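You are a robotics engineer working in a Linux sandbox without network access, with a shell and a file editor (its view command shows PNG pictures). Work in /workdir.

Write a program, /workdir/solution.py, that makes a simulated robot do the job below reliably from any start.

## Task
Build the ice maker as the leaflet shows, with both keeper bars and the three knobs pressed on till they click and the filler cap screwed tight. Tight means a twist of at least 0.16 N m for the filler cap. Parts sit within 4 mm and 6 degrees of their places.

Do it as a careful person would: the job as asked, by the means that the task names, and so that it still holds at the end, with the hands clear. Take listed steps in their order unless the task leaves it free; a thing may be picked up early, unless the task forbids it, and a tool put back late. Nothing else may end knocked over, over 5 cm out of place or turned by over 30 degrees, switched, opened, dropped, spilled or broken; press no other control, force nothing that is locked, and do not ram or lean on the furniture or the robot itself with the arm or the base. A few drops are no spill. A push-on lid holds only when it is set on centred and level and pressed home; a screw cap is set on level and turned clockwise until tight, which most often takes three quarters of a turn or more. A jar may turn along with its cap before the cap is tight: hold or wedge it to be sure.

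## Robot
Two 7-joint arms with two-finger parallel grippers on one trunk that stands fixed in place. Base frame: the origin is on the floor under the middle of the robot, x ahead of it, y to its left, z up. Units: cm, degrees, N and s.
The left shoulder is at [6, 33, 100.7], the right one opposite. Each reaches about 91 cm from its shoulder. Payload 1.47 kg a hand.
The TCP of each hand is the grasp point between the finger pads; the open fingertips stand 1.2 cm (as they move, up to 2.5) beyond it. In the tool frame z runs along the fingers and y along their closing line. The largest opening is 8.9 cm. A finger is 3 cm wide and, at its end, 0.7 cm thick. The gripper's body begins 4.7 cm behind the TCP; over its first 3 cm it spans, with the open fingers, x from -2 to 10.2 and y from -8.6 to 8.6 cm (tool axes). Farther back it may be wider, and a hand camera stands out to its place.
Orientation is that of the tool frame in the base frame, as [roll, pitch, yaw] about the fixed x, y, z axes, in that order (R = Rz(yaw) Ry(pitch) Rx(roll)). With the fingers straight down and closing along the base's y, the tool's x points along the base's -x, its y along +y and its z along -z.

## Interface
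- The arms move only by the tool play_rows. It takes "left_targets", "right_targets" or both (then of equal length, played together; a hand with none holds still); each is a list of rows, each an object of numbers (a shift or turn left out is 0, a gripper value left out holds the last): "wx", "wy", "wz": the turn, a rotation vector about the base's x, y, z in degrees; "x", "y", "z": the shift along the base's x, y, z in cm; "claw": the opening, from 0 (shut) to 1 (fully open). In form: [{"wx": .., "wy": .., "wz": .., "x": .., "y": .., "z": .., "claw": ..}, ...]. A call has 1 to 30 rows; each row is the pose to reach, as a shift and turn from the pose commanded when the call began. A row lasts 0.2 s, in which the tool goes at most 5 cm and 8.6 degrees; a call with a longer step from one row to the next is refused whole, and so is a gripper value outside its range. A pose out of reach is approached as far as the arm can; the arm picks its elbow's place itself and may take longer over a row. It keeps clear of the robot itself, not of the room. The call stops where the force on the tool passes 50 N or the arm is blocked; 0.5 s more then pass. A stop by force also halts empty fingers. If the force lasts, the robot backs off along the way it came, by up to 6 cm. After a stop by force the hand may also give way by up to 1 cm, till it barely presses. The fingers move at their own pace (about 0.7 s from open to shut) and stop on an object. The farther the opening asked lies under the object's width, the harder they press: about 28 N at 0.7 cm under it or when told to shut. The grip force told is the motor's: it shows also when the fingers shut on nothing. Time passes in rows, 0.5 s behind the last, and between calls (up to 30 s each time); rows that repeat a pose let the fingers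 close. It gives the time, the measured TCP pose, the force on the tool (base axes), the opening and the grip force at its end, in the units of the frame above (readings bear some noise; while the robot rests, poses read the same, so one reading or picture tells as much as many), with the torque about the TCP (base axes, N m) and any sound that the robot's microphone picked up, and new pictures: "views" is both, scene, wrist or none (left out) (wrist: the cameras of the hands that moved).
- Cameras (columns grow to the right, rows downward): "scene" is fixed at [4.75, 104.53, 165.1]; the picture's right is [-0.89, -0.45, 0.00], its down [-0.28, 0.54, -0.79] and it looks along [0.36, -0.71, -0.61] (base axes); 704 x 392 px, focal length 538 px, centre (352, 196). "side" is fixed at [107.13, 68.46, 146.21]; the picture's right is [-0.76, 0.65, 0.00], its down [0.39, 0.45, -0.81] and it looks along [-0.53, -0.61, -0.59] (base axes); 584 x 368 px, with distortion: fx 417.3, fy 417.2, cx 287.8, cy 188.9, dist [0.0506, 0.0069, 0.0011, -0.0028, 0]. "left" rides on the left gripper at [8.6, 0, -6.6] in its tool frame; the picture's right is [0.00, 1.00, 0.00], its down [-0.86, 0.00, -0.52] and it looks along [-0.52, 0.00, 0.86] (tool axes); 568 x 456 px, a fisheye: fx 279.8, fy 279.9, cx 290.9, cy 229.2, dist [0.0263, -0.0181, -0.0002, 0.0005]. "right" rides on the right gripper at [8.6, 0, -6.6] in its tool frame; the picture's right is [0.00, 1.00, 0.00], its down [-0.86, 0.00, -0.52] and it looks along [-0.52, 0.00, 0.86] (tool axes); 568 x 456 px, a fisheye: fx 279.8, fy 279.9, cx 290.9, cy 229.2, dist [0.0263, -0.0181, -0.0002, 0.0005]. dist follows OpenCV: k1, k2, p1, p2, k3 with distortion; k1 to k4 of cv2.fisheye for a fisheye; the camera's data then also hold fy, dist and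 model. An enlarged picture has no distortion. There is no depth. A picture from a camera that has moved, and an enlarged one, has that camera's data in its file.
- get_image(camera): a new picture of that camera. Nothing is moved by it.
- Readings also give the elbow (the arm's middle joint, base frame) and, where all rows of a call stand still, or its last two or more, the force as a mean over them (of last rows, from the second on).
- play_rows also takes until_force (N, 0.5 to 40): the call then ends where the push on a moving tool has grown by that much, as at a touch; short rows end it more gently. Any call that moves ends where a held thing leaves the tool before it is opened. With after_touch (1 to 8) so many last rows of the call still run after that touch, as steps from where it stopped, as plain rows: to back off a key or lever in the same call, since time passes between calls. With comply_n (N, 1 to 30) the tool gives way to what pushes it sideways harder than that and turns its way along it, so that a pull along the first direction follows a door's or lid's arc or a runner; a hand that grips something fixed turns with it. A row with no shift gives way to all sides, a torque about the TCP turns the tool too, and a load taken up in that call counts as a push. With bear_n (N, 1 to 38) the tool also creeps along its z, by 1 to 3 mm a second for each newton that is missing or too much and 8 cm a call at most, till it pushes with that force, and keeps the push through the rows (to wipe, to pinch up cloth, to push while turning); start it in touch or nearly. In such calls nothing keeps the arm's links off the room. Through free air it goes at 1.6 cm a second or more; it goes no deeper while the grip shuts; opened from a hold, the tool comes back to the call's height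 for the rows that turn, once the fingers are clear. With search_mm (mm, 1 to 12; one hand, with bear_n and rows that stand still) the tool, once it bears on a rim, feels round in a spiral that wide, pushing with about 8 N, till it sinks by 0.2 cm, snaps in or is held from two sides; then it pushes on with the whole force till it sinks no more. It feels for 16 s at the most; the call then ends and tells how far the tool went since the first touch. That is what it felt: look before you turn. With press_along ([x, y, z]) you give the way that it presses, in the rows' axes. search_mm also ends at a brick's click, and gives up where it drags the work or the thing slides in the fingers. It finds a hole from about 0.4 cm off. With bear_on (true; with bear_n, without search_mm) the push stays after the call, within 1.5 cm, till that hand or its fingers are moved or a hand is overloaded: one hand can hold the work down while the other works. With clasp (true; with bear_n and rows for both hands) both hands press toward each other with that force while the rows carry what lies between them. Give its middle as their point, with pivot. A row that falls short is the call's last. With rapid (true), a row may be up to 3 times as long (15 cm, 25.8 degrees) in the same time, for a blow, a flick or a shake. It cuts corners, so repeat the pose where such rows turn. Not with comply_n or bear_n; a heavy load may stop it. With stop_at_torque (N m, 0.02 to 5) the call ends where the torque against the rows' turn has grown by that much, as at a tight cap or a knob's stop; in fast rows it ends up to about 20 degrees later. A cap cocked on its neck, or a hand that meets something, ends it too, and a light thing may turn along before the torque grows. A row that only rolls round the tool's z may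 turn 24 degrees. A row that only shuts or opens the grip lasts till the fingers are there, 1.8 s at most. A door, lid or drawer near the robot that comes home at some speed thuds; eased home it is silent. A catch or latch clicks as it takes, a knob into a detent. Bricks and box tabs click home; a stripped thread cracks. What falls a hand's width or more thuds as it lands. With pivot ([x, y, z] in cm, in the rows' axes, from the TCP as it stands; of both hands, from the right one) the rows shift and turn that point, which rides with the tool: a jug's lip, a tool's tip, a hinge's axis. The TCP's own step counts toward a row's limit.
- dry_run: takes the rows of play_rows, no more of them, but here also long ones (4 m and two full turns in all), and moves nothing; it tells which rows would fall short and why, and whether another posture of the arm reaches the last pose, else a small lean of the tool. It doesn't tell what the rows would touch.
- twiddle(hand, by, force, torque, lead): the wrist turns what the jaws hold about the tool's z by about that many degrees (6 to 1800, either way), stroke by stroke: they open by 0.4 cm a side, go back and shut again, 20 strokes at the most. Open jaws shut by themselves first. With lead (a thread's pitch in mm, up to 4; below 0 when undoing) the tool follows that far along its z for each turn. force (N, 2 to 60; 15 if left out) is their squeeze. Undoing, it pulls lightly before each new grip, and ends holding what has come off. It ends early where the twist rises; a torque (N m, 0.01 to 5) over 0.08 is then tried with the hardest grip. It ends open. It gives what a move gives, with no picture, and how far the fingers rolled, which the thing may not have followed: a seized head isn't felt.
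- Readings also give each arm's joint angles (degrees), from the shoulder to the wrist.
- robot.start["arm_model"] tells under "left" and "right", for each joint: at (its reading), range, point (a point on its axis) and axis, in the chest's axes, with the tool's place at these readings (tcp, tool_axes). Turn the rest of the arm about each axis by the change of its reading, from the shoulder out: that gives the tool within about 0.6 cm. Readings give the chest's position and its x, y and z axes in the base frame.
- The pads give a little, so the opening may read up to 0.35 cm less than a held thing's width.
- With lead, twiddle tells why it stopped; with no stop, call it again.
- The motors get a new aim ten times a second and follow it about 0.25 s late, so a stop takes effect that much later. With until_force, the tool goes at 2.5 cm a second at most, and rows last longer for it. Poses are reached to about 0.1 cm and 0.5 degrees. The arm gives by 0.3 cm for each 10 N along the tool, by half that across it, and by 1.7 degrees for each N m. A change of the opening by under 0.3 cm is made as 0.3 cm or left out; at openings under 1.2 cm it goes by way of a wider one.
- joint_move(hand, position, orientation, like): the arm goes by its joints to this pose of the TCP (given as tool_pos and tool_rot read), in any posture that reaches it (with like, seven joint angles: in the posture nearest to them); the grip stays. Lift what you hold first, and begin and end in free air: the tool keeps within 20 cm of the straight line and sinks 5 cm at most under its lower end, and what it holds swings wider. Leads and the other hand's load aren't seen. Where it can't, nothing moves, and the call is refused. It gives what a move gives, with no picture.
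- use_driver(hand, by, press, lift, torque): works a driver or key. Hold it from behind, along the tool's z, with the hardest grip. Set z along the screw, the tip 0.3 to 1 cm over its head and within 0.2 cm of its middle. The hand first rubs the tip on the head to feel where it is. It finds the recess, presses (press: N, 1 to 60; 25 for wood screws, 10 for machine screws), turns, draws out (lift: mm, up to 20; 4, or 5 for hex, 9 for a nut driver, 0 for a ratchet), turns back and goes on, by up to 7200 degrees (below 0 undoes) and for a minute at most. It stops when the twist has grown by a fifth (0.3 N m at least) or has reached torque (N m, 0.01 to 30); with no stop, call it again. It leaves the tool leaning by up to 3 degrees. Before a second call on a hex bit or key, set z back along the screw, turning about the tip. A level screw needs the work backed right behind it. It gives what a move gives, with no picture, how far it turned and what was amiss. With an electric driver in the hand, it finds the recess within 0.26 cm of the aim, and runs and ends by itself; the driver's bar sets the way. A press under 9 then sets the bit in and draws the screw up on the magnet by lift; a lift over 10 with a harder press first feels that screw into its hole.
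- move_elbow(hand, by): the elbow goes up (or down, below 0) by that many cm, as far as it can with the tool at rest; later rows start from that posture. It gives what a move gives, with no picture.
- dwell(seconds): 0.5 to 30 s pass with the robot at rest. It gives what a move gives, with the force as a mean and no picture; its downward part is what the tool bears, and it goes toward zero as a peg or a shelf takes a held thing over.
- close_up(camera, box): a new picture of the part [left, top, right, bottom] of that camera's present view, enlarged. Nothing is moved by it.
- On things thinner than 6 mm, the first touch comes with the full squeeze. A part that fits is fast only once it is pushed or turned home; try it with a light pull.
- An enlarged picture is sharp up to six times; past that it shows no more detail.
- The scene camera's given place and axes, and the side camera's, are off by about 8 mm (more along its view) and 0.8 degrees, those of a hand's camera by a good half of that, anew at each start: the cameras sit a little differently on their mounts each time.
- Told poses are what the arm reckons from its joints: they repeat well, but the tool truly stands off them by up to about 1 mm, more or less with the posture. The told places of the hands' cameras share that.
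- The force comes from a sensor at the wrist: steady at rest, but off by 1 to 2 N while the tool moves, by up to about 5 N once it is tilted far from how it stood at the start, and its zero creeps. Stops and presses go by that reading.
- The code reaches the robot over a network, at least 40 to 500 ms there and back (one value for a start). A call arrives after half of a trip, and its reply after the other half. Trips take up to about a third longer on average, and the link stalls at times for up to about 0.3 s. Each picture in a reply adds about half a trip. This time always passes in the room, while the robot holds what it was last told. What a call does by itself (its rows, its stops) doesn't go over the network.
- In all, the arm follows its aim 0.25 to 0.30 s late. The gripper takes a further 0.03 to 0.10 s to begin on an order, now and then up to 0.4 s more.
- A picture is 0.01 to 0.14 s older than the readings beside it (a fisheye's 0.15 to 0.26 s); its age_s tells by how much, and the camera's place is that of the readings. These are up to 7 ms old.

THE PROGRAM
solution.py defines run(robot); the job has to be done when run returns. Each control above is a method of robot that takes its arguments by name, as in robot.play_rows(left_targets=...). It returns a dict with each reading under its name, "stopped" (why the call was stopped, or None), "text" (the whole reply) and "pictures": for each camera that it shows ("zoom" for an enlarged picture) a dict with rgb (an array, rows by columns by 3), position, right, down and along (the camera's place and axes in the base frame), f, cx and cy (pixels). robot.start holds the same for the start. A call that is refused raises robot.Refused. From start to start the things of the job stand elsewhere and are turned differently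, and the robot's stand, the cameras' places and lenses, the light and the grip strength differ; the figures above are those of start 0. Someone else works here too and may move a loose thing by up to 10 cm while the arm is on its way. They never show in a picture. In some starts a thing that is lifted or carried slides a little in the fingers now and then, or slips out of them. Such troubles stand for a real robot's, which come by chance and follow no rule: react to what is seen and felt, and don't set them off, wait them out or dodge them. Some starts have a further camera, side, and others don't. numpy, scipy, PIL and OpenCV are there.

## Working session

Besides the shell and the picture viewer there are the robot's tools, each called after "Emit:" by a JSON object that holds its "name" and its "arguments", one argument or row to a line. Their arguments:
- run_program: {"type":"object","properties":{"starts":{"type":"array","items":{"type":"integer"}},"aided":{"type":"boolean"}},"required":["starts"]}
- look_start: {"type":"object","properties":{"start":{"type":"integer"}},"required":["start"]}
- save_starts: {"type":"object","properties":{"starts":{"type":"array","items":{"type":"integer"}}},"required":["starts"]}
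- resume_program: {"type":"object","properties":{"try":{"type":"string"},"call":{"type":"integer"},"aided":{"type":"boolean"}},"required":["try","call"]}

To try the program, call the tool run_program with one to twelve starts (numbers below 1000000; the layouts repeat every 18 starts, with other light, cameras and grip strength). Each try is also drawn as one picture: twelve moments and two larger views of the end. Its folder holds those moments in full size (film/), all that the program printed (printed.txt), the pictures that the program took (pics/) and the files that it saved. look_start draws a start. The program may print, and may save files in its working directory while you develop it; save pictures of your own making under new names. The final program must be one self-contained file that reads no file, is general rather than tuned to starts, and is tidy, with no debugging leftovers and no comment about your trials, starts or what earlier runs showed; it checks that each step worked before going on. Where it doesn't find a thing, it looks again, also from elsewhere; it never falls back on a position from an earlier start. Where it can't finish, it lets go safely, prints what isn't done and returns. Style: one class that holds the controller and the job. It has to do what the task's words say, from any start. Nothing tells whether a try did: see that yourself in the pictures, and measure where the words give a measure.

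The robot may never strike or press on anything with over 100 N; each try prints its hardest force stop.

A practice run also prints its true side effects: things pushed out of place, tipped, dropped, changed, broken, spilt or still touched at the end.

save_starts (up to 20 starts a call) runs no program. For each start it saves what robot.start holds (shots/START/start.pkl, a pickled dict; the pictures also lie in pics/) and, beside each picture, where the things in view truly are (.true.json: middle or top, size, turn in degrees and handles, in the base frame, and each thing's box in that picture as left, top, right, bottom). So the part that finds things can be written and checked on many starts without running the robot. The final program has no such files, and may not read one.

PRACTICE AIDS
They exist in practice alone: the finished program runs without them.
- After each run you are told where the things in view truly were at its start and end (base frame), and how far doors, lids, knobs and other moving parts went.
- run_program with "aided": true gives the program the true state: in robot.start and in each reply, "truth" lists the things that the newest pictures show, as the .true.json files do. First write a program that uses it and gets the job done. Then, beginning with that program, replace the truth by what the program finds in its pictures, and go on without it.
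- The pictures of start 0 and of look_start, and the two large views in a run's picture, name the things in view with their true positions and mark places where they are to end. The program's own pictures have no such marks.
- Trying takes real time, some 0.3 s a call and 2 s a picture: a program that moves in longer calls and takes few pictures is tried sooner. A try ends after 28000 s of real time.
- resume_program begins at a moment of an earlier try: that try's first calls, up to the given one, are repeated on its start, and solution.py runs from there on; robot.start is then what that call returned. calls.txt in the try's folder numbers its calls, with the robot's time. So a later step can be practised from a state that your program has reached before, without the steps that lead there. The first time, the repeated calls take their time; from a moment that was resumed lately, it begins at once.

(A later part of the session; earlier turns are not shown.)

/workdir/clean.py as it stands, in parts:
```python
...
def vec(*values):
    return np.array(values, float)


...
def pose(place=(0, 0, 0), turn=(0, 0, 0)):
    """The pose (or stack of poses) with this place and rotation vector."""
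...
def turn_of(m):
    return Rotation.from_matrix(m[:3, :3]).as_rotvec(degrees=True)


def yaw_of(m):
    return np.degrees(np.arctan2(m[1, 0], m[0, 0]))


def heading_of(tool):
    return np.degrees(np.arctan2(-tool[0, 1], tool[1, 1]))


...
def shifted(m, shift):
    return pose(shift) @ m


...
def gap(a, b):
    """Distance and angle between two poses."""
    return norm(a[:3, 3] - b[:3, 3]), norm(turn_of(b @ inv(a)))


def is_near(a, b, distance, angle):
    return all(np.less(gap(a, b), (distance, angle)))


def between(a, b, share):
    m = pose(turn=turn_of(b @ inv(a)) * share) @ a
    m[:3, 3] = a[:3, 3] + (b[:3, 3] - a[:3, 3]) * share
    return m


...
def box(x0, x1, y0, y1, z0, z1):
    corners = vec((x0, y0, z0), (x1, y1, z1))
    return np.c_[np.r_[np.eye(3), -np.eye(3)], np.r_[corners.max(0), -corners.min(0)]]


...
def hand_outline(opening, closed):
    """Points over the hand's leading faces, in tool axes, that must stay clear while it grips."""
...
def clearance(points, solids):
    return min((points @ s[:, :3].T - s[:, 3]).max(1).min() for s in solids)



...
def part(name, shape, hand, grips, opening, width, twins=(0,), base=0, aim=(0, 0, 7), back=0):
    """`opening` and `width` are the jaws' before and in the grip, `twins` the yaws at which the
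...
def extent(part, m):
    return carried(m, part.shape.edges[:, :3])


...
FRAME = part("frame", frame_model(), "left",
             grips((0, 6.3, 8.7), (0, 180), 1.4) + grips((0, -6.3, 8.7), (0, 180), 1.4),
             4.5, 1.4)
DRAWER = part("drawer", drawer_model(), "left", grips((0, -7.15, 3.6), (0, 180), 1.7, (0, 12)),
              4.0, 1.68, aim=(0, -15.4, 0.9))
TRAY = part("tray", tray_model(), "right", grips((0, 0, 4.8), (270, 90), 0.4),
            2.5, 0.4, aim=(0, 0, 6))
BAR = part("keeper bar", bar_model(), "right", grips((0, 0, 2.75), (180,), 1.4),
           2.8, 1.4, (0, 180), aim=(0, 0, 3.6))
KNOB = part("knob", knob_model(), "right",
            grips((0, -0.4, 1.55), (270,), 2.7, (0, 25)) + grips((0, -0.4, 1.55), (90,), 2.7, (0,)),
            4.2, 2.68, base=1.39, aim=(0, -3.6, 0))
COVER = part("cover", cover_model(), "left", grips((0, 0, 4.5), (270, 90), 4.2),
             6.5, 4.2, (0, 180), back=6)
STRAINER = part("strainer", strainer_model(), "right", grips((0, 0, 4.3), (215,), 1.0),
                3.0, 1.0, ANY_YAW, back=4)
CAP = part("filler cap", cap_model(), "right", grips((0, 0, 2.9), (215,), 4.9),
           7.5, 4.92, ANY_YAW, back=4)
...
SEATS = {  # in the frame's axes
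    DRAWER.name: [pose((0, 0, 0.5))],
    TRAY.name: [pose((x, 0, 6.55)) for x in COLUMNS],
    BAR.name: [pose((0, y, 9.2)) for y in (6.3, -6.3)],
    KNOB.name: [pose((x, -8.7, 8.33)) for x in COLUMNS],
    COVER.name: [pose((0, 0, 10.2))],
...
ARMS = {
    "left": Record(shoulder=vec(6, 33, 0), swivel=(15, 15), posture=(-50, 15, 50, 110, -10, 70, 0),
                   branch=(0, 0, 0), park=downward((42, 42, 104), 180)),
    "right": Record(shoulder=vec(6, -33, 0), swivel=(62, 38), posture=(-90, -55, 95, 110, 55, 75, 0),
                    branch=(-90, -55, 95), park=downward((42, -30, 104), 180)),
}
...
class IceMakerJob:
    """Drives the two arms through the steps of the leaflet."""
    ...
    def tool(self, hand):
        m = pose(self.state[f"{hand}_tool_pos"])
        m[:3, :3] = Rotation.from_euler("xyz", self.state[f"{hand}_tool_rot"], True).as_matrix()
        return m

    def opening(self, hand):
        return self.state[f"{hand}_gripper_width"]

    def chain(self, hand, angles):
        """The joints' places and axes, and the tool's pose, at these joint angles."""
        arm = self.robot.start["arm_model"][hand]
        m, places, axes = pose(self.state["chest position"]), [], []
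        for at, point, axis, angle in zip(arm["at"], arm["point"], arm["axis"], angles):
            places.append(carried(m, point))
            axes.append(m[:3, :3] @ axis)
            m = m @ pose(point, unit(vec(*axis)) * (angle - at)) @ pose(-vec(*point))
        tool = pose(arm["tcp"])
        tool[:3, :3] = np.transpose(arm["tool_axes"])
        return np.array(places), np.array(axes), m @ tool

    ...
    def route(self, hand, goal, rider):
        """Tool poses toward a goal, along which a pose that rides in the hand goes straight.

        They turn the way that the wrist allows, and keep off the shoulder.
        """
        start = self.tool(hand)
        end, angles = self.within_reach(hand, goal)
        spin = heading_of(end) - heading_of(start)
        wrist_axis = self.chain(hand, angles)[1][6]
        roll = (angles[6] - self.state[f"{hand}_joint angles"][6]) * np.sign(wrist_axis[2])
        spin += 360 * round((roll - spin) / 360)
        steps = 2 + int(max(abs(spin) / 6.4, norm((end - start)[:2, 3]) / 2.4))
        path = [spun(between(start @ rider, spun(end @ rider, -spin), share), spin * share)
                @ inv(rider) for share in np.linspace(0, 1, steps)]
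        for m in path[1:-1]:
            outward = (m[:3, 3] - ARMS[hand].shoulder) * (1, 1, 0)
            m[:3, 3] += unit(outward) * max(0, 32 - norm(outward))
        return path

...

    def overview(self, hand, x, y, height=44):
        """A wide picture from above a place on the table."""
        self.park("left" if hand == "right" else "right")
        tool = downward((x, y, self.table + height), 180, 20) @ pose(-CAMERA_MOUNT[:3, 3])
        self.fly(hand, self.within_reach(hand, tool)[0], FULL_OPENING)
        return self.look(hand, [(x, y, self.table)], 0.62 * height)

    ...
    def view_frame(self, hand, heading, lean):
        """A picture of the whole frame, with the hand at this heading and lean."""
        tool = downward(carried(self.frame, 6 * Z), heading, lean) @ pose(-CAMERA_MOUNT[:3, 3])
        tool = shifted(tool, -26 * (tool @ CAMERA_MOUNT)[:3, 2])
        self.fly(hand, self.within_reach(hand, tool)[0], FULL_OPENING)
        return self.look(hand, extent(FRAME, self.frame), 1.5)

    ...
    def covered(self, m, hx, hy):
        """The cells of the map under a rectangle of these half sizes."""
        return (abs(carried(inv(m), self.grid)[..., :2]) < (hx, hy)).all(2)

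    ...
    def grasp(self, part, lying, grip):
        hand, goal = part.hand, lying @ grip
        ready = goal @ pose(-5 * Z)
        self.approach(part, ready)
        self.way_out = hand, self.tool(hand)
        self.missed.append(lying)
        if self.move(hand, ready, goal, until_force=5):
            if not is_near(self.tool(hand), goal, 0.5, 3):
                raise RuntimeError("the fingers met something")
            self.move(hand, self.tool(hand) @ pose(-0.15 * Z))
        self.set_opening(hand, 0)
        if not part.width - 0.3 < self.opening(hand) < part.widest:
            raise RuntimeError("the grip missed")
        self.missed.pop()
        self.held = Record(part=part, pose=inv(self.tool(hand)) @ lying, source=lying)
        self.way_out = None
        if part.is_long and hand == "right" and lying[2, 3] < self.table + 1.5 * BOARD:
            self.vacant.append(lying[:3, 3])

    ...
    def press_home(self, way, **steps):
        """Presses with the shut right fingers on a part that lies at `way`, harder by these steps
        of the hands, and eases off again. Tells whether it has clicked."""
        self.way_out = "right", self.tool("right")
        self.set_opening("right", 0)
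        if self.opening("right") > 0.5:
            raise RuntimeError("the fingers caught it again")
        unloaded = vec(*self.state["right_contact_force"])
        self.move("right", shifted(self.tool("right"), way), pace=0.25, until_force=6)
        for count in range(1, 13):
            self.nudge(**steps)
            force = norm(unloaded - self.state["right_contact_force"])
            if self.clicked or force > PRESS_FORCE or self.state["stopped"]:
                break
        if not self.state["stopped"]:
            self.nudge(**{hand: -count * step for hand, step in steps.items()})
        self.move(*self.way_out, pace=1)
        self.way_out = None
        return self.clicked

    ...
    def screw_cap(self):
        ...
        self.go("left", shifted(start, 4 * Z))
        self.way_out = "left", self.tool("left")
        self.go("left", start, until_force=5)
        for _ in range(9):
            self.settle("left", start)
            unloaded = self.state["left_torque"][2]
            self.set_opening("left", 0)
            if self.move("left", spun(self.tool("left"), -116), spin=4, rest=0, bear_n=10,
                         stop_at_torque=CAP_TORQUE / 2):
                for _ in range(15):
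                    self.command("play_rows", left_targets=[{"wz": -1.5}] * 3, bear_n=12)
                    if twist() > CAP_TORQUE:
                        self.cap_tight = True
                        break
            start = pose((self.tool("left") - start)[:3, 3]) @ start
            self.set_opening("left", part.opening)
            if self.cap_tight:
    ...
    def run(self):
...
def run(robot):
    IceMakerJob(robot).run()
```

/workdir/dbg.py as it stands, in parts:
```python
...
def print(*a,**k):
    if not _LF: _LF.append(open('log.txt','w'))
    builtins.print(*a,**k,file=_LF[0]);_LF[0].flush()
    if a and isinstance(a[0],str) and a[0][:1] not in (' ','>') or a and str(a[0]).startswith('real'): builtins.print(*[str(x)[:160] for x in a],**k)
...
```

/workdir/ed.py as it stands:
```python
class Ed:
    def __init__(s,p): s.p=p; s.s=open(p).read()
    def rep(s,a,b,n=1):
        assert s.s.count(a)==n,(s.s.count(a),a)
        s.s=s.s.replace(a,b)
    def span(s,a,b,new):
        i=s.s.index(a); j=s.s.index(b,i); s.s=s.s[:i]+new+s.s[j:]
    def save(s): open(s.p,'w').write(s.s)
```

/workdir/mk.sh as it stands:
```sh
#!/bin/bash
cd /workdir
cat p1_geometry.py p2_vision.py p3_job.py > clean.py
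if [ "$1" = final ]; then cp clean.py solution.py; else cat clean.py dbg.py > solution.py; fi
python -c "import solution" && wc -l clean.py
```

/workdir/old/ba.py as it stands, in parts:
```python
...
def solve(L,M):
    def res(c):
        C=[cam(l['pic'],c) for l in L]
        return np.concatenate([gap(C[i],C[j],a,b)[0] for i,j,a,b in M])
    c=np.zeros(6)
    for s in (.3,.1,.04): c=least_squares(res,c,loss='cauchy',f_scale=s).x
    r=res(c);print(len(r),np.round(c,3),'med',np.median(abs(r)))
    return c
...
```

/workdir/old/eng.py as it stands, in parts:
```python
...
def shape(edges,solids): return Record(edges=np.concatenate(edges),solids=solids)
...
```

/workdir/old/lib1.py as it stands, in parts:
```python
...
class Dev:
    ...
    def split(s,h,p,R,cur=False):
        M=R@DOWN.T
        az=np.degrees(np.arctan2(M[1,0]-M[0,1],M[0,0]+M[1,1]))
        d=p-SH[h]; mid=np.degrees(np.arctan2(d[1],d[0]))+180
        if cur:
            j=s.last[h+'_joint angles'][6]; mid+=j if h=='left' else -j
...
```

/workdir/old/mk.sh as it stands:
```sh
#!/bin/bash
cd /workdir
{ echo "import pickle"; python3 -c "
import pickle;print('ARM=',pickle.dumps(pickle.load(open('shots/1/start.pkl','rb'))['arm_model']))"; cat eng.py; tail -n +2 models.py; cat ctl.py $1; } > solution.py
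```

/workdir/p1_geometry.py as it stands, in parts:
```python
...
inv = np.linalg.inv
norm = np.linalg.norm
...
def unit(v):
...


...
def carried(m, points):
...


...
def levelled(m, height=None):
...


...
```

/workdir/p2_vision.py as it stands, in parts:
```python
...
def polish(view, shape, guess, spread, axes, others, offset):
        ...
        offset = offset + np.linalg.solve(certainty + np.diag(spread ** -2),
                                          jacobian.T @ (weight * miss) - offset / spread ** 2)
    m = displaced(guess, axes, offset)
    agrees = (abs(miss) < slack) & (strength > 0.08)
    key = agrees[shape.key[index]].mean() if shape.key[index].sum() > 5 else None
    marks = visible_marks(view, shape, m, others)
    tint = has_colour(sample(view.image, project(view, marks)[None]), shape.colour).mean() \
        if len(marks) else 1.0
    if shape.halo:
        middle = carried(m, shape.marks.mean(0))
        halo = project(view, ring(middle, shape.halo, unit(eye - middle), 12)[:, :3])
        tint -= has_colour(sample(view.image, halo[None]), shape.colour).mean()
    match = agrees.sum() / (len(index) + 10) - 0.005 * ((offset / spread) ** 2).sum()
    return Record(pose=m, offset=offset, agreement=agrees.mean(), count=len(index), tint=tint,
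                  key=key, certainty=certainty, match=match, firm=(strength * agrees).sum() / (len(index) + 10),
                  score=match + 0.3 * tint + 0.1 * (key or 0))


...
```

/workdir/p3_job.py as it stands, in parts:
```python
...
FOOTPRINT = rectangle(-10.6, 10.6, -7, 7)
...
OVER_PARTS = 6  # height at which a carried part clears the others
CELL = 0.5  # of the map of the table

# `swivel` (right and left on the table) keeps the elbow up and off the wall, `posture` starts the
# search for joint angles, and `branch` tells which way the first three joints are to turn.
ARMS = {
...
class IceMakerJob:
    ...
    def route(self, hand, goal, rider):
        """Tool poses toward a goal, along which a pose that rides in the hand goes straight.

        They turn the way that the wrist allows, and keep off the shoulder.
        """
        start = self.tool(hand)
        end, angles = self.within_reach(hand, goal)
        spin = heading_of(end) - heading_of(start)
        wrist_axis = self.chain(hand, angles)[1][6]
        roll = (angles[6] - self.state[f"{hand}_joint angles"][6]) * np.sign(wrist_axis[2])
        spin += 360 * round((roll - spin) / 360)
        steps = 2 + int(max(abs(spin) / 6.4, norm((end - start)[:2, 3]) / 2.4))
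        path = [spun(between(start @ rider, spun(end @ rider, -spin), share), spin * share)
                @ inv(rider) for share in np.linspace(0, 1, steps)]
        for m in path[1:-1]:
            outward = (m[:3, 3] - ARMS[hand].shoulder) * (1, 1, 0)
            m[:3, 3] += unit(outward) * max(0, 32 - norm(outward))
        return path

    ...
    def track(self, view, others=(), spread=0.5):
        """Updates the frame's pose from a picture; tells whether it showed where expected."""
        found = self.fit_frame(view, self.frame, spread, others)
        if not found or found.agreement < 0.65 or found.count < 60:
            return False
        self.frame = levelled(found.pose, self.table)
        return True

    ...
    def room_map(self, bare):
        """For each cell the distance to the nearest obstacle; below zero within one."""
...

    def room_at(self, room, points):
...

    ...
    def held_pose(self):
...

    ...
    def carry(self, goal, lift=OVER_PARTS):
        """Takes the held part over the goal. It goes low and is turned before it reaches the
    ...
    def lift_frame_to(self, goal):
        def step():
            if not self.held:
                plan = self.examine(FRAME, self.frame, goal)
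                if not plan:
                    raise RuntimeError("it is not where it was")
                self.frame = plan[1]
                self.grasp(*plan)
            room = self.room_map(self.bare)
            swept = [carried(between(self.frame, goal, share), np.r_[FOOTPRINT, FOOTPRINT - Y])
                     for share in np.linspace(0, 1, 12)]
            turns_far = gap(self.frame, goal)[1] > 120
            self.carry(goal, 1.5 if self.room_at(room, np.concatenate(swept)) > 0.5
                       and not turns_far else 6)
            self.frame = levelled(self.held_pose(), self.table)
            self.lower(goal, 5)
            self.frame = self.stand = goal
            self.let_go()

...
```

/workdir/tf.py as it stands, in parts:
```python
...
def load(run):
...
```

```bash
cd /workdir && python - <<'EOF'
from tf import *
st=pickle.load(open('shots/12/start.pkl','rb'))
class R: start=st
j=IceMakerJob(R)
for hand in ARMS:
    print(st['arm_model'][hand]['range'])
    for q4 in (20,22,26,30,40):
      for q in ([0,30,0,q4,0,80,0],[30,60,40,q4,50,20,90]):
        p,a,t=j.chain(hand,q);print(hand,q4,np.round(p[1],1),round(norm(p[5]-p[1]),2),np.round(carried(inv(t),p[5]),2),np.round(carried(inv(t),p[6]),2))
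EOF
```

```text
[[-175.0, 175.0], [-116.0, 118.0], [-175.0, 175.0], [-3.0, 181.0], [-175.0, 175.0], [-95.0, 178.0], [-175.0, 175.0]]
left 20 [  6.   33.  100.7] 64.87 [-7.590e+00  1.000e-02 -2.468e+01] [ 0.000e+00  1.000e-02 -1.498e+01]
left 20 [  6.   33.  100.7] 64.87 [ -0.    -7.59 -24.68] [ 0.000e+00  1.000e-02 -1.498e+01]
left 22 [  6.   33.  100.7] 64.88 [-7.590e+00  1.000e-02 -2.468e+01] [ 0.000e+00  1.000e-02 -1.498e+01]
left 22 [  6.   33.  100.7] 64.88 [ -0.    -7.59 -24.68] [ 0.000e+00  1.000e-02 -1.498e+01]
left 26 [  6.   33.  100.7] 64.86 [-7.590e+00  1.000e-02 -2.468e+01] [ 0.000e+00  1.000e-02 -1.498e+01]
left 26 [  6.   33.  100.7] 64.86 [ -0.    -7.59 -24.68] [ 0.000e+00  1.000e-02 -1.498e+01]
left 30 [  6.   33.  100.7] 64.76 [-7.590e+00  1.000e-02 -2.468e+01] [ 0.000e+00  1.000e-02 -1.498e+01]
left 30 [  6.   33.  100.7] 64.76 [ -0.    -7.59 -24.68] [ 0.000e+00  1.000e-02 -1.498e+01]
left 40 [  6.   33.  100.7] 64.17 [-7.590e+00  1.000e-02 -2.468e+01] [ 0.000e+00  1.000e-02 -1.498e+01]
left 40 [  6.   33.  100.7] 64.17 [ -0.    -7.59 -24.68] [ 0.000e+00  1.000e-02 -1.498e+01]
[[-175.0, 175.0], [-116.0, 118.0], [-175.0, 175.0], [-3.0, 181.0], [-175.0, 175.0], [-95.0, 178.0], [-175.0, 175.0]]
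right 20 [  6.  -33.  100.7] 64.86 [ -7.61   0.   -24.67] [ -0.     0.   -14.98]
right 20 [  6.  -33.  100.7] 64.86 [ -0.     7.61 -24.67] [ -0.     0.   -14.98]
right 22 [  6.  -33.  100.7] 64.88 [ -7.61   0.   -24.67] [ -0.     0.   -14.98]
right 22 [  6.  -33.  100.7] 64.88 [ -0.     7.61 -24.67] [ -0.     0.   -14.98]
right 26 [  6.  -33.  100.7] 64.85 [ -7.61   0.   -24.67] [ -0.     0.   -14.98]
right 26 [  6.  -33.  100.7] 64.86 [ -0.     7.61 -24.67] [ -0.     0.   -14.98]
right 30 [  6.  -33.  100.7] 64.75 [ -7.61   0.   -24.67] [ -0.     0.   -14.98]
right 30 [  6.  -33.  100.7] 64.76 [ -0.     7.61 -24.67] [ -0.     0.   -14.98]
right 40 [  6.  -33.  100.7] 64.16 [ -7.61   0.   -24.67] [ -0.     0.   -14.98]
right 40 [  6.  -33.  100.7] 64.16 [ -0.     7.61 -24.67] [ -0.     0.   -14.98]
```

```bash
cd /workdir && cat > /tmp/e5.py <<'EOF'
from ed import Ed
e=Ed('p2_vision.py')
e.rep("key=key, certainty=certainty, match=match, firm=(strength * agrees).sum() / (len(index) + 10),","key=key, certainty=certainty, match=match,")
e.rep('''    if shape.halo:
        middle = carried(m, shape.marks.mean(0))''','''    bonus = 0.1 * (key or 0)
    if shape.halo:  # a small round part, on which ribs and shading give faint edges everywhere
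        bonus = 0.5 * (strength * agrees).mean() - 0.22
        middle = carried(m, shape.marks.mean(0))''')
e.rep('''                  key=key, certainty=certainty, match=match,
                  score=match + 0.3 * tint + 0.1 * (key or 0))''','''                  key=key, certainty=certainty, match=match, score=match + 0.3 * tint + bonus)''')
e.save()
e=Ed('p3_job.py')
e.rep('''        They turn the way that the wrist allows, and keep off the shoulder.
        """
''','''        They turn the way that the wrist allows, and keep the arm from folding or stretching.
        """
        def outward(tool):
            return (carried(tool, -WRIST * Z) - ARMS[hand].shoulder) * (1, 1, 0)

''')
e.rep('''        for m in path[1:-1]:
            outward = (m[:3, 3] - ARMS[hand].shoulder) * (1, 1, 0)
            m[:3, 3] += unit(outward) * max(0, 32 - norm(outward))
''','''        for m, even in zip(path, np.linspace(norm(outward(start)), norm(outward(end)), steps)):
            span = norm(outward(m))
            allowed = np.clip(span, min(even, EASY_SPAN[0]), max(even, EASY_SPAN[1]))
            m[:3, 3] += unit(outward(m)) * (allowed - span)
''')
e.rep('''CELL = 0.5  # of the map of the table
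''','''CELL = 0.5  # of the map of the table
WRIST = 24.7  # behind the TCP
EASY_SPAN = 32, 66  # level distances from shoulder to wrist at which the arm works freely
''')
e.span('''            room = self.room_map(self.bare)
            swept =''','''            self.frame = levelled(self.held_pose()''','''            rider = self.held.pose
            swept = np.concatenate([carried(tool @ rider, np.r_[FOOTPRINT, FOOTPRINT - Y])
                                    for tool in self.route("left", goal @ inv(rider), rider)])
            is_free = self.room_at(self.room_map(self.bare), swept) > 0.5
            self.carry(goal, 1.5 if is_free else OVER_PARTS)
''')
e.rep("found.count < 60","found.count < 40")
e.save()
EOF
PYTHONPATH=/workdir python /tmp/e5.py && ./mk.sh && ls shots | head -50 | tr '\n' ' ' && ls *.py
```

```text
1781 clean.py
0 1 10 11 12 13 14 15 16 17 2 3 4 5 6 7 8 9 ag.py
clean.py
dbg.py
dev.py
ed.py
elb.py
fr.py
geo.py
gh.py
gs.py
kc.py
ke.py
kin.py
kn.py
ks.py
land.py
mkk.py
p1_geometry.py
p2_vision.py
p3_job.py
raw.py
ref.py
sc.py
sheet.py
show_truth.py
sim2.py
sim_elb.py
sl.py
solution.py
t1.py
t10.py
t11.py
t2.py
t3.py
t4.py
t5.py
t6.py
t7.py
t8.py
t9.py
tf.py
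tf2.py
th.py
tl.py
```

```bash
cd /workdir && cat sim2.py && cat dev.py && cat sim_elb.py | head -60 && ls shots/3 shots/3/pics
```

```text
from sim_elb import *
g=downward((35.8,-16.2,77.7),179.5)
print(follow('right',[-24,-46,44,141,31,77,4],[downward((32.8,-16,84.7),178),shifted(g,5*Z),g,shifted(g,12*Z),downward((49.7,-6.7,89.5),270)])[1:])
print(follow('right',[-57,-15,92,153,33,29,5],[shifted(g,12*Z),downward((49.7,-6.7,89.5),270)]))
print(follow('right',[-57,-15,92,153,33,29,5],[shifted(g,8*Z),downward((49.7,-6.7,89.5),270)]))
for sw in (58,62):
    ARMS['right'].swivel=sw;worst=[];fail=0;n=0;low=[]
    for x in (30,36,42,50,58,66):
        for y in (-40,-30,-20,-10,-3):
            for h in (90,180,270):
                g=downward((x,y,77.5),h);hov=shifted(g,7*Z+3*away_from_camera(g));n+=1
                q=J.joints_for('right',raised_to(hov,98))
                if q is None: fail+=1;continue
                o=follow('right',q,[hov,shifted(g,5*Z),g,shifted(g,13*Z),downward((max(48,min(x,56)),-5,90),270),downward((max(48,min(x,56)),-5,84),270)])
                worst.append((min(e[1] for _,e in o),x,y,h));low.append((min(e[2] for _,e in o),max(e[1] for _,e in o),max(abs(q[1]) for q,_ in o)))
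    print(sw,'fail',fail,'of',n,sorted(worst)[:6],'low z',min(l[0] for l in low),'max y',max(l[1] for l in low),'max q2',max(l[2] for l in low))
import pickle,time,sys
exec(open('/workdir/p1_geometry.py').read()+open('/workdir/p2_vision.py').read()+open('/workdir/p3_job.py').read())
np.set_printoptions(suppress=True,precision=3,linewidth=170)
P={p.name.split()[-1]:p for p in (FRAME,DRAWER,TRAY,BAR,KNOB,COVER,STRAINER,CAP)}
def overlay(view,items,others=(),k=1,r=.7):
    im=view.image.clip(0,255).astype(np.uint8).copy()
    if k!=1: im=cv2.resize(view.rgb,None,fx=k,fy=k,interpolation=cv2.INTER_CUBIC)
    for sh,m in items:
        i=visible_edges(view,sh,m,others)
        if not len(i): continue
        Q,T=outline(sh.edges[i],m,view.camera[:3,3]);sl=max(1.1,.04/pixel_size(view,m));n,d,w=nearest_edges(view,Q,T,round(2*sl))
        for p,dd,ww in zip((project(view,Q)+.5)*k-.5,d,w): cv2.circle(im,(int(p[0]*16),int(p[1]*16)),int(16*r),(0,255,0) if abs(dd)<sl and ww>.08 else (255,0,0),-1,cv2.LINE_8,4)
    return im[...,::-1]
import glob
def views(run):
    V={}
    for l in pickle.load(open(glob.glob(f'/workdir/runs/{run}*')[0]+'/views.pkl','rb')):
        pic=dict(l['pic'],rgb=cv2.imdecode(l['pic']['rgb'],1));v=make_view(pic,l['tool'],l['mount'],l['opening']);v.rgb=pic['rgb']
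        for k in 'n truth hand frame held built best mount'.split(): setattr(v,k,l[k])
        v.left_at=l.get('left_at');v.wide=l.get('wide')
        V[l['n']]=v
    return V
def oldviews(path,mounts=None):
    V=[]
    for l in pickle.load(open(path,'rb')):
        T=pose(l['pose'][0]);T[:3,:3]=l['pose'][1];m=CAMERA_MOUNT
        if mounts: m=m@pose(mounts[l['hand']][:3],mounts[l['hand']][3:])
        v=make_view(l['pic'],T,m,l['width']);v.truth=l['truth'];v.tag=l['tag'];v.hand=l['hand'];v.rgb=l['pic']['rgb'];V.append(v)
    return V
M1={'left':vec(0.022,0.148,-0.414,0.045,0.345,-0.224),'right':vec(0.17,0.118,0.067,0.345,0.073,-0.244)}
def show(f): return '%s %s a%.2f n%d t%.2f k%s s%.2f'%(f.pose[:3,3].round(2),turn_of(f.pose).round(1),f.agreement,f.count,f.tint,None if f.key is None else round(f.key,2),f.score) if f else 'None'
def boost(im):
    lo,hi=np.percentile(im,(1,99));return (np.clip((im-lo)/(hi-lo),0,1)**.7*255).astype(np.uint8)
from dev import *
st=pickle.load(open('shots/15/start.pkl','rb'))
class R: start=st
J=IceMakerJob(R)
print(st['arm_model']['right']['range'])
def follow(hand,q,goals):
    q=vec(*q);out=[]
    for goal in goals:
        s=J.chain(hand,q)[2];d,a=gap(s,goal);n=int(max(d/1,a/3))+1
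        for k in range(1,n+1):
            g=between(s,goal,k/n)
            for _ in range(2):
                p,ax,t=J.chain(hand,q)
                Jm=np.r_[np.cross(ax,t[:3,3]-p).T/100,ax.T]
                q=q+np.degrees(np.linalg.pinv(Jm)@np.r_[(g-t)[:3,3]/100,np.radians(turn_of(g@inv(t)))])
        out.append((q.round(),J.chain(hand,q)[0][3].round()))
    return out
if __name__=='__main__':
    for o in follow('right',[-35,-25,55,127,22,68,-82],[downward((41.6,-14.5,84.5),271.6),downward((41.6,-11.4,82.5),271.6),downward((41.5,-11.4,77.5),271.6),downward((41.5,-11.4,90),271.6)]): print(o)
    for sw in (28,35,42,50):
        ARMS['right'].swivel=sw;worst=[];fail=0;n=0;low=[]
        for x in (30,36,42,50,58,66):
            for y in (-40,-30,-20,-10,-3):
                for h in (90,180,270):
                    g=downward((x,y,77.5),h);hov=shifted(g,7*Z+3*away_from_camera(g));n+=1
                    q=J.joints_for('right',raised_to(hov,98))
                    if q is None: fail+=1;continue
                    o=follow('right',q,[hov,shifted(g,5*Z),g,shifted(g,13*Z),downward((max(42,min(x,56)),3,90),h)])
                    worst.append((min(e[1] for _,e in o),x,y,h));low.append((min(e[2] for _,e in o),max(e[1] for _,e in o),min(q[5] for q,_ in o)))
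        print(sw,'fail',fail,'of',n,sorted(worst)[:6],'low z',min(l[0] for l in low),'max y',max(l[1] for l in low),'min q6',min(l[2] for l in low))
shots/3:
pics
start.pkl

shots/3/pics:
000_left.json
000_left.png
000_left.true.json
000_right.json
000_right.png
000_right.true.json
000_scene.json
000_scene.png
000_scene.true.json
000_side.json
000_side.png
000_side.true.json
```

```bash
cd /workdir && for r in runs/*_start11 runs/*_start65 runs/*_start101; do echo $r; grep -h "^  edge\|^> lift_frame_to\|^> examine frame" $r/log.txt | head -6; done; python - <<'EOF'
import json,glob
for s in range(18):
    T={}
    for f in glob.glob(f'shots/{s}/pics/*.true.json'):
        d=json.load(open(f));d=d if isinstance(d,list) else d.get('things',d)
        for t in d:
            if 'centre' in t: T[(t['name'],tuple(t['centre']))]=t
    g=lambda n:[(t['centre'][:2],t['yaw']) for (k,_),t in T.items() if k.endswith(n)]
    print(s,'F',g('frame'),'D',g('drawer'),'C',g('cover'),'B',g('parts board'),'T',g('top board'))
EOF
ls runs | grep "^0\(19\|2\)" | sed 's/.*start//' | awk '{printf "%d ", $1%18}'
```

```text
runs/013_start11
runs/016_start11
runs/017_start11
  edge 44.5 wood -0.14834614 frame [71.24, 6.66, 74.0] 95.5240794004999
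> examine frame [71.2, 6.7, 74.0, 96] [71.5, 8.0, 74.0, -90]
> examine frame [71.2, 6.7, 74.0, 95] [71.5, 8.0, 74.0, -90]
> examine frame [71.2, 6.7, 74.0, 95] [71.5, 8.0, 74.0, -90]
> examine frame [71.2, 6.7, 74.0, 95] [71.5, 8.0, 74.0, -90]
> examine frame [71.2, 6.7, 74.0, 95] [71.5, 8.0, 74.0, -90]
runs/018_start11
  edge 44.5 wood -0.14834614 frame [71.26, 6.63, 74.0] 95.47567598688528
> lift_frame_to [58.5, 5.0, 74.0, -177]
> examine frame [71.3, 6.6, 74.0, 95] [58.5, 5.0, 74.0, -177]
> lift_frame_to [71.5, 8.0, 74.0, -90]
> examine frame [58.5, 5.0, 74.0, -177] [71.5, 8.0, 74.0, -90]
> lift_frame_to [57.5, 5.0, 74.0, 0]
runs/022_start65
  edge 44.0 wood -0.15210316 frame [71.22, 6.82, 74.0] -84.23293593336435
> lift_frame_to [63.0, 3.0, 74.0, -90]
> examine frame [71.2, 6.8, 74.0, -84] [63.0, 3.0, 74.0, -90]
> lift_frame_to [63.0, 3.0, 73.8, -90]
> examine frame [63.0, 3.2, 73.8, 90] [63.0, 3.0, 73.8, -90]
> lift_frame_to [57.0, 5.0, 73.9, 0]
runs/024_start101
  edge 44.5 wood -0.15556778 frame [71.4, 6.47, 74.0] 95.51412423162657
> lift_frame_to [62.5, 2.0, 74.0, -90]
> examine frame [71.4, 6.5, 74.0, 96] [62.5, 2.0, 74.0, -90]
> examine frame [71.6, 6.6, 74.0, 96] [62.5, 2.0, 74.0, -90]
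> examine frame [71.8, 6.6, 74.0, 96] [62.5, 2.0, 74.0, -90]
0 F [([63.7, 5.3], -37.0)] D [([58.3, 41.4], -98.0)] C [([73.4, 32.4], -99.0)] B [] T []
1 F [([51.2, 10.7], -25.0)] D [([41.3, 43.6], 98.0)] C [([59.6, 35.6], -95.0)] B [([50.0, -18.0], -90.0)] T [([50.7, 36.4], -95.0)]
2 F [([65.1, 5.6], -12.0)] D [([53.5, 36.0], -91.0)] C [([73.6, 31.8], 94.0)] B [] T []
3 F [([54.8, 4.8], -1.0)] D [([47.3, 34.0], -93.0)] C [([65.2, 32.9], -93.0)] B [([55.0, -23.0], -90.0)] T []
4 F [([64.6, 16.3], -4.0)] D [([51.4, 43.9], -100.0)] C [([69.1, 40.8], -100.0)] B [([60.0, -18.0], -90.0)] T []
5 F [([58.6, 8.7], 85.0)] D [([46.5, 35.7], -90.0)] C [([67.5, 33.7], -90.0)] B [([55.0, -18.0], -90.0)] T []
6 F [([62.6, 9.7], -18.0)] D [([53.2, 41.0], -91.0)] C [([71.1, 40.7], -91.0)] B [([60.1, -18.2], -87.0)] T []
7 F [([71.9, 2.6], -37.0)] D [([55.1, 29.8], -87.0)] C [([73.0, 30.7], -87.0)] B [([64.3, -28.2], -86.0)] T [([64.1, 30.3], -87.0)]
8 F [([60.6, 9.5], 94.0)] D [([52.9, 41.2], 175.0)] C [([71.6, 38.4], -95.0)] B [([60.0, -18.0], -90.0)] T []
9 F [([68.5, 12.6], -48.0)] D [([56.5, 43.0], 80.0)] C [([76.1, 40.8], -93.0)] B [([64.1, -17.7], -90.0)] T []
10 F [([66.9, 12.3], -85.0)] D [([54.0, 41.9], 83.0)] C [([74.8, 37.3], -89.0)] B [([63.8, -18.2], -87.0)] T []
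11 F [([71.3, 6.6], 96.0)] D [([53.2, 25.2], -91.0)] C [([73.9, 35.0], -90.0)] B [([63.4, -23.2], -88.0)] T []
12 F [([49.9, 5.8], 38.0)] D [([37.4, 35.2], 96.0)] C [([58.6, 29.7], -5.0)] B [([50.0, -28.0], -90.0)] T [([49.1, 34.4], -93.0)]
13 F [([47.2, 5.3], -154.0)] D [([38.6, 40.3], -109.0)] C [([60.4, 31.8], -93.0)] B [([50.0, -23.0], -90.0)] T [([51.5, 32.3], -93.0)]
14 F [([54.1, 10.7], -101.0)] D [([37.1, 49.2], -111.0)] C [([60.8, 40.9], -91.0)] B [([52.9, -17.6], -90.0)] T []
15 F [([56.2, 13.3], 90.0)] D [([37.2, 46.1], 82.0)] C [([61.9, 39.1], 83.0)] B [([50.3, -18.0], -87.0)] T []
16 F [([54.2, 5.6], -130.0)] D [([42.2, 33.0], -89.0)] C [([60.1, 33.3], -89.0)] B [([50.0, -23.0], -90.0)] T [([51.2, 33.2], -89.0)]
17 F [([58.7, 6.3], -19.0)] D [([52.5, 38.8], -104.0)] C [([69.9, 34.4], -104.0)] B [([60.0, -23.0], -90.0)] T []
4 9 10 12 0 1 2 3 5 6 7 8 1 2 3 4 7 11 13 14 16 17 1 4 16 0 3 6 11 12 13 16 grep: runs/013_start11/log.txt: No such file or directory
grep: runs/016_start11/log.txt: No such file or directory
```

```bash
cd /workdir && cat > mock.py <<'EOF'
# kinematic mock of the whole job on random layouts: mock.py from to [-v]
import sys,pickle,io,contextlib,time,numpy as np,clean
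from clean import *
ST=pickle.load(open('shots/12/start.pkl','rb'))
VERB='-v' in sys.argv
def layout(seed):
    r=np.random.default_rng(seed);edge=r.uniform(28,44.5);bx=edge+20;by=r.choice([-18,-23,-28]);W=[]
    odd=lambda y,p=.12:r.uniform(-180,180) if r.random()<p else y+r.normal()*2
    flip=lambda y,p=.2:y+180*(r.random()<p)+r.normal()*3
    add=lambda p,x,y,z,yaw:W.append(Record(part=p,pose=pose((x,y,z),Z*yaw),built=False))
    ty=r.uniform(30,42);tx=edge+21.5
    while True:
        f=pose((edge+r.uniform(18,28),r.uniform(2,17),74),Z*r.uniform(-180,180));ys=carried(f,FOOTPRINT)[:,1]
        if ys.max()<ty-13 and ys.min()>by+15.5: break
        ty+=.05;by-=.02
    W.append(Record(part=FRAME,pose=f,built=False))
    add(DRAWER,tx-9.5+r.normal()*1.5,ty+r.uniform(-2,8),74.8,r.choice([-90,-90,90,180])+r.normal()*9)
    add(COVER,tx+9.5,ty+r.normal()*2,74.8,r.choice([-90,-90,90,0])+r.normal()*6)
    for k in (-1,0,1): add(TRAY,bx+8.1,by+8.8*k,74.8,flip(-90))
    add(BAR,bx-3.4,by,74.8,flip(-90));add(BAR,bx-7.6,by+r.choice([0,0,6,-6]),74.8,flip(-90))
    for k in (11.8,6.2,.6): add(KNOB,bx-13.8,by+k,76.19,odd(-90))
    add(STRAINER,bx-13.5,by-5,74.8,0);add(CAP,bx-13.5,by-11.4,74.8,0)
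    return Record(things=W,edge=edge,boards=[(bx,by,17.2,14.5),(tx,ty,18.5,12.5)],rng=r)
class Robot:
    class Refused(Exception): pass
    def __init__(s,w):
        s.w=w;s.start=dict(ST);s.k=IceMakerJob.__new__(IceMakerJob);s.k.robot=s;s.k.state=ST;s.notes=[];s.job=None;s.n=0
        s.q={h:vec(*ST[h+'_joint angles']) for h in ARMS};s.o={h:8.9 for h in ARMS};s.hold={h:None for h in ARMS};s.turned=0;s.ctx=''
        s.start.update(s.reply())
    def T(s,h): return s.k.chain(h,s.q[h])[2]
    def reply(s,stopped=None,text=''):
        d={'stopped':stopped,'text':text,'chest position':ST['chest position']}
        for h in ARMS:
            t=s.T(h);d.update({h+'_tool_pos':t[:3,3].tolist(),h+'_tool_rot':Rotation.from_matrix(t[:3,:3]).as_euler('xyz',True).tolist(),h+'_gripper_width':s.o[h],h+'_joint angles':s.q[h].tolist(),h+'_contact_force':[0,0,0],h+'_torque':[0,0,.3*(s.turned>320 and s.o[h]<5)]})
        return d
    def note(s,t):
        t=s.ctx+': '+t
        if not any(n[:len(s.ctx)+14]==t[:len(s.ctx)+14] for n in s.notes): s.notes.append(t)
        if VERB: print('   NOTE',t,file=sys.stderr)
    def ik(s,h,goal):
        lo,hi=np.transpose(ST['arm_model'][h]['range']);lo=lo+1.;hi=hi-1.;lo[3]=20;q=s.q[h].copy();start=s.T(h);d,a=gap(start,goal);n=int(max(d/2,a/6))+1
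        for k in list(range(1,n+1))+[n]*6:
            g=between(start,goal,k/n);p,ax,t=s.k.chain(h,q);e=np.r_[(g-t)[:3,3]/100,np.radians(turn_of(g@inv(t)))]
            if k==n and norm(e)<1e-4: break
            Jm=np.r_[np.cross(ax,t[:3,3]-p).T/100,ax.T]
            for _ in range(3):
                dq=np.degrees(Jm.T@np.linalg.solve(Jm@Jm.T+1e-5*np.eye(6),e));bad=(q+dq<lo)|(q+dq>hi)
                if not bad.any(): break
                Jm[:,bad]=0
            q=np.clip(q+dq*min(1,20/(abs(dq).max()+1e-9)),lo,hi)
        s.q[h]=q
    def follow(s,h):
        if s.hold[h]:
            th,rel=s.hold[h];new=s.T(h)@rel
            if th.part is FRAME:
                for o in s.w.things:
                    if o.built: o.pose=new@inv(th.pose)@o.pose
            th.pose=new
    def collide(s,h):
        t=s.T(h);held=s.hold[h] and s.hold[h][0];pts=carried(t,hand_outline(s.o[h],s.o[h]))
        if pts[:,2].min()<74: s.note('hand under table')
        mine=extent(held.part,held.pose)[::2] if held else None
        for o in s.w.things:
            if o is held or (o.built and held and held.part is FRAME) or norm((o.pose-t)[:2,3])>32: continue
            sol=o.part.shape.solids+([box(-9.9,9.9,-6.5,6.5,0,4.3)] if o.part is DRAWER and not o.built and s.ctx!='push' else [])
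            if s.ctx not in('grasp','press','push','cap','letgo') and clearance(carried(inv(o.pose),pts),sol)<-.15: s.note('%s hand hits %s'%(h,o.part.name))
            if held and s.ctx.startswith('carry') and clearance(carried(inv(o.pose),mine),sol)<-.1 and not s.ctx.endswith('!'): s.note('%s hits %s'%(held.part.name,o.part.name))
        a,b=[s.k.chain(x,s.q[x])[0] for x in ARMS];A,B=[np.concatenate([np.linspace(c[3],c[5],5),np.linspace(c[5],s.T(x)[:3,3],4)[:-1]]) for c,x in ((a,'left'),(b,'right'))]
        d=norm(A[:,None]-B,axis=2).min()
        if d<13: s.note('arms near %.0f'%d)
    def claw(s,h,w):
        t=s.T(h)
        if w>1 or s.o[h]<.1 and w>0:
            if s.hold[h] and w>s.o[h]:
                th=s.hold[h][0];s.hold[h]=None;f=s.w.things[0].pose
                if th.part is FRAME: 
                    new=levelled(th.pose,74)
                    for o in s.w.things:
                        if o.built: o.pose=new@inv(th.pose)@o.pose
                    th.pose=new
                else:
                    seat=min(SEATS[th.part.name],key=lambda m:gap(f@m,th.pose)[0])
                    if gap(f@seat,th.pose)[0]<(11 if th.part is DRAWER else 1.5):
                        th.built=True;th.pose=f@(pose((0,-9.5,.2)) if th.part is DRAWER else seat)
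            if not s.hold[h]: s.o[h]=w
        elif not s.hold[h]:
            if s.ctx=='cap': s.o[h]=4.92;return
            s.o[h]=0
            if s.ctx=='grasp':
                th=min((o for o in s.w.things if o.part is s.want),key=lambda o:gap(o.pose,t)[0]);s.hold[h]=th,inv(t)@th.pose;s.o[h]=th.part.width
    def play_rows(s,left_targets=None,right_targets=None,**kw):
        s.n+=1
        for h,rows in (('left',left_targets),('right',right_targets)):
            if not rows: continue
            t0=s.T(h);last=t0
            gs=[shifted(pose(t0[:3,3],[r.get(k,0) for k in('wx','wy','wz')])@shifted(t0,-t0[:3,3]),[r.get(k,0) for k in 'xyz']) for r in rows]
            for g in gs:
                d,a=gap(last,g);roll=a>1 and abs(unit(turn_of(g@inv(last)))@g[:3,2])>.99;last=g
                if d>5 or a>(24 if roll else 8.6): s.note('refused');raise s.Refused('long step')
            for r,g in zip(rows,gs):
                if 'claw' in r: s.claw(h,r['claw']*8.9)
                if not is_near(s.T(h),g,.005,.02):
                    s.ik(h,g);s.follow(h);s.collide(h)
                if s.ctx=='cap' and 'bear_n' in kw:
                    s.turned+=4
                    if s.turned>320 and 'stop_at_torque' in kw: return s.reply('tight')
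                if not is_near(s.T(h),g,.5,2): s.note('short %s q%s at %s'%(h,s.q[h].round().astype(int).tolist(),g[:3,3].round(1)));break
            if VERB: print('  ',s.ctx,h,s.T(h)[:3,3].round(1),round(heading_of(s.T(h))),s.q[h].round(),file=sys.stderr)
        if s.ctx=='push' and 'until_force' in kw: s.w.things[1].pose=s.w.things[0].pose@pose(.5*Z)
        return s.reply(text='heard: click' if s.ctx=='press' else '')
    def joint_move(s,hand,position,orientation,like):
        s.q[hand]=vec(*like);return s.reply()
class Job(IceMakerJob):
    def look(s,hand,points,margin): return Record(tool=s.tool(hand))
    def truth(s,part): return [Record(part=part,pose=t.pose@(pose(turn=Z*180) if part is FRAME and s.flip else pose()),score=1.2,key=None) for t in s.robot.w.things if t.part is part and not t.built]
    def spot(s,view,part,regions,count): return s.truth(part)
    def measure(s,view,part,guess): return min(s.truth(part),key=lambda t:gap(t.pose,guess)[0],default=None)
    def in_view(s,view): return 0,0
    def faces_right(s,views):
        if s.flip and len(views)==4: s.flip=False;return False
        return True
    def chart(s,view):
        w=s.robot.w;g=s.grid;s.seen[:]=True;b=g[...,0]>w.edge
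        for x,y,hx,hy in w.boards: b&=~((abs(g[...,0]-x)<hx)&(abs(g[...,1]-y)<hy))
        s.bare[:]=b&~s.covered(w.things[1].pose,10,7)
    def calibrate(s,hand,angles): return [s.view_frame(hand,*a) for a in angles]
    def track(s,*a,**k): return True
    def find_frame(s,hand): pass
    def measure_held(s,view): pass
    def check_seat(s,*a): pass
def ctx(name,label):
    f=getattr(IceMakerJob,name)
    def g(s,*a,**k):
        old=s.robot.ctx;s.robot.ctx=label(s,*a) if callable(label) else label
        if name=='grasp': s.robot.want=a[0]
        try: return f(s,*a,**k)
        finally: s.robot.ctx=old
    setattr(Job,name,g)
for n,l in dict(grasp='grasp',press_home='press',push_drawer_home='push',screw_cap='cap',let_go='letgo',carry=lambda s,*a:'carry '+s.held.part.name,hover=lambda s,p,*a:'hover '+p.name,insert_knob='knob',insert_drawer='drawer',park='park',overview='overview',view_frame='viewframe').items(): ctx(n,l)
def run1(seed):
    w=layout(seed);r=Robot(w);j=Job(r);j.flip=w.rng.random()<.15
    clean.blueness=lambda im:np.zeros(1);Record.__class__
    def fit(view,shape,guess,*a,**k):
        return Record(pose=w.things[1].pose if shape is DRAWER.shape else guess,agreement=1,tint=1,score=1)
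    clean.fit=fit;look=Job.look;Job.look=lambda s,h,*a:Record(tool=s.tool(h),image=None)
    o=io.StringIO();t=time.time()
    with contextlib.redirect_stdout(o): j.run()
    out=o.getvalue().strip().split('\n');f=layout(seed).things[0].pose
    print(seed,'edge %.0f F(%.0f,%.0f,%.0f)'%(w.edge,*f[:2,3],yaw_of(f)),'ok' if len(out)==1 and 'built' in out[0] else sorted(set(out),key=out.index),r.notes or '','%.0fs'%(time.time()-t),flush=True)
if __name__=='__main__':
    for seed in range(int(sys.argv[1]),int(sys.argv[2])): run1(seed)
EOF
OMP_NUM_THREADS=1 timeout 500 python mock.py 0 3
```

```text
0 edge 39 F(60,8,-170) ok ['carry drawer: drawer hits cover'] 10s
1 edge 36 F(64,7,-28) ok ['carry drawer: drawer hits cover'] 9s
2 edge 32 F(51,11,82) ok  10s
```

```bash
cd /workdir && python - <<'EOF'
from ed import Ed
e=Ed('mock.py')
e.rep("    for k in (-1,0,1): add(TRAY","    while clearance(carried(inv(W[2].pose),extent(DRAWER,W[1].pose)*(1,1,0)+75.5*Z),COVER.shape.solids)<1: W[2].pose[0,3]+=.3;W[1].pose[0,3]-=.3\n    for k in (-1,0,1): add(TRAY")
e.save()
EOF
(OMP_NUM_THREADS=1 timeout 570 python mock.py 0 52 > /tmp/m1.txt & OMP_NUM_THREADS=1 timeout 570 python mock.py 52 104 > /tmp/m2.txt; wait); cat /tmp/m1.txt /tmp/m2.txt | wc -l; cat /tmp/m1.txt /tmp/m2.txt | grep -v " ok  " | cut -c1-420
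```

```text
19
54 edge 32 F(51,10,175) ok ['carry frame: frame hits cover'] 9s
66 edge 43 F(70,10,-175) ok ['push: short right q[-131, -61, 155, 21, 22, 100, -50] at [54.1 13.4 98. ]'] 8sTraceback (most recent call last):
  File "/workdir/mock.py", line 152, in <module>
    for seed in range(int(sys.argv[1]),int(sys.argv[2])): run1(seed)
                                                          ~~~~^^^^^^
  File "/workdir/mock.py", line 148, in run1
    with contextlib.redirect_stdout(o): j.run()
                                        ~~~~~^^
  File "/workdir/clean.py", line 1772, in run
    stage()
    ~~~~~^^
  File "/workdir/clean.py", line 1759, in build
    self.install(KNOB, self.insert_knob)
    ~~~~~~~~~~~~^^^^^^^^^^^^^^^^^^^^^^^^
  File "/workdir/clean.py", line 1748, in install
    self.attempts(part.hand, part.name, lambda: insert(part, seat))
    ~~~~~~~~~~~~~^^^^^^^^^^^^^^^^^^^^^^^^^^^^^^^^^^^^^^^^^^^^^^^^^^
  File "/workdir/clean.py", line 1528, in attempts
    return step()
  File "/workdir/clean.py", line 1748, in <lambda>
    self.attempts(part.hand, part.name, lambda: insert(part, seat))
                                                ~~~~~~^^^^^^^^^^^^
  File "/workdir/mock.py", line 137, in g
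    try: return f(s,*a,**k)
                ~^^^^^^^^^^
  File "/workdir/clean.py", line 1686, in insert_knob
    grip = self.bring(part, seat)
  File "/workdir/clean.py", line 1548, in bring
    self.grasp(*self.locate(part, self.frame @ seat @ pose(part.aim)))
    ~~~~~~~~~~^^^^^^^^^^^^^^^^^^^^^^^^^^^^^^^^^^^^^^^^^^^^^^^^^^^^^^^^
  File "/workdir/mock.py", line 137, in g
    try: return f(s,*a,**k)
                ~^^^^^^^^^^
  File "/workdir/clean.py", line 1370, in grasp
    self.set_opening(hand, 0)
    ~~~~~~~~~~~~~~~~^^^^^^^^^
  File "/workdir/clean.py", line 948, in set_opening
    self.command("play_rows", **{f"{hand}_targets": [{"claw": opening / FULL_OPENING}]})
    ~~~~~~~~~~~~^^^^^^^^^^^^^^^^^^^^^^^^^^^^^^^^^^^^^^^^^^^^^^^^^^^^^^^^^^^^^^^^^^^^^^^^
  File "/workdir/clean.py", line 898, in command
    self.state = getattr(self.robot, control)(**arguments)
                 ~~~~~~~~~~~~~~~~~~~~~~~~~~~~^^^^^^^^^^^^^
  File "/workdir/mock.py", line 102, in play_rows
    if 'claw' in r: s.claw(h,r['claw']*8.9)
                    ~~~~~~^^^^^^^^^^^^^^^^^
  File "/workdir/mock.py", line 91, in claw
    th=min((o for o in s.w.things if o.part is s.want),key=lambda o:gap(o.pose,t)[0]);s.hold[h]=th,inv(t)@th.pose;s.o[h]=th.part.width
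ValueError: min() iterable argument is empty
Traceback (most recent call last):
  File "/workdir/mock.py", line 152, in <module>
    for seed in range(int(sys.argv[1]),int(sys.argv[2])): run1(seed)
                                                          ~~~~^^^^^^
  File "/workdir/mock.py", line 148, in run1
    with contextlib.redirect_stdout(o): j.run()
                                        ~~~~~^^
  File "/workdir/clean.py", line 1772, in run
    stage()
    ~~~~~^^
  File "/workdir/clean.py", line 1759, in build
    self.install(KNOB, self.insert_knob)
    ~~~~~~~~~~~~^^^^^^^^^^^^^^^^^^^^^^^^
  File "/workdir/clean.py", line 1748, in install
    self.attempts(part.hand, part.name, lambda: insert(part, seat))
    ~~~~~~~~~~~~~^^^^^^^^^^^^^^^^^^^^^^^^^^^^^^^^^^^^^^^^^^^^^^^^^^
  File "/workdir/clean.py", line 1528, in attempts
    return step()
  File "/workdir/clean.py", line 1748, in <lambda>
    self.attempts(part.hand, part.name, lambda: insert(part, seat))
                                                ~~~~~~^^^^^^^^^^^^
  File "/workdir/mock.py", line 137, in g
    try: return f(s,*a,**k)
                ~^^^^^^^^^^
  File "/workdir/clean.py", line 1686, in insert_knob
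    grip = self.bring(part, seat)
  File "/workdir/clean.py", line 1548, in bring
    self.grasp(*self.locate(part, self.frame @ seat @ pose(part.aim)))
    ~~~~~~~~~~^^^^^^^^^^^^^^^^^^^^^^^^^^^^^^^^^^^^^^^^^^^^^^^^^^^^^^^^
  File "/workdir/mock.py", line 137, in g
    try: return f(s,*a,**k)
                ~^^^^^^^^^^
  File "/workdir/clean.py", line 1370, in grasp
    self.set_opening(hand, 0)
    ~~~~~~~~~~~~~~~~^^^^^^^^^
  File "/workdir/clean.py", line 948, in set_opening
    self.command("play_rows", **{f"{hand}_targets": [{"claw": opening / FULL_OPENING}]})
    ~~~~~~~~~~~~^^^^^^^^^^^^^^^^^^^^^^^^^^^^^^^^^^^^^^^^^^^^^^^^^^^^^^^^^^^^^^^^^^^^^^^^
  File "/workdir/clean.py", line 898, in command
    self.state = getattr(self.robot, control)(**arguments)
                 ~~~~~~~~~~~~~~~~~~~~~~~~~~~~^^^^^^^^^^^^^
  File "/workdir/mock.py", line 102, in play_rows
    if 'claw' in r: s.claw(h,r['claw']*8.9)
                    ~~~~~~^^^^^^^^^^^^^^^^^
  File "/workdir/mock.py", line 91, in claw
    th=min((o for o in s.w.things if o.part is s.want),key=lambda o:gap(o.pose,t)[0]);s.hold[h]=th,inv(t)@th.pose;s.o[h]=th.part.width
ValueError: min() iterable argument is empty
```

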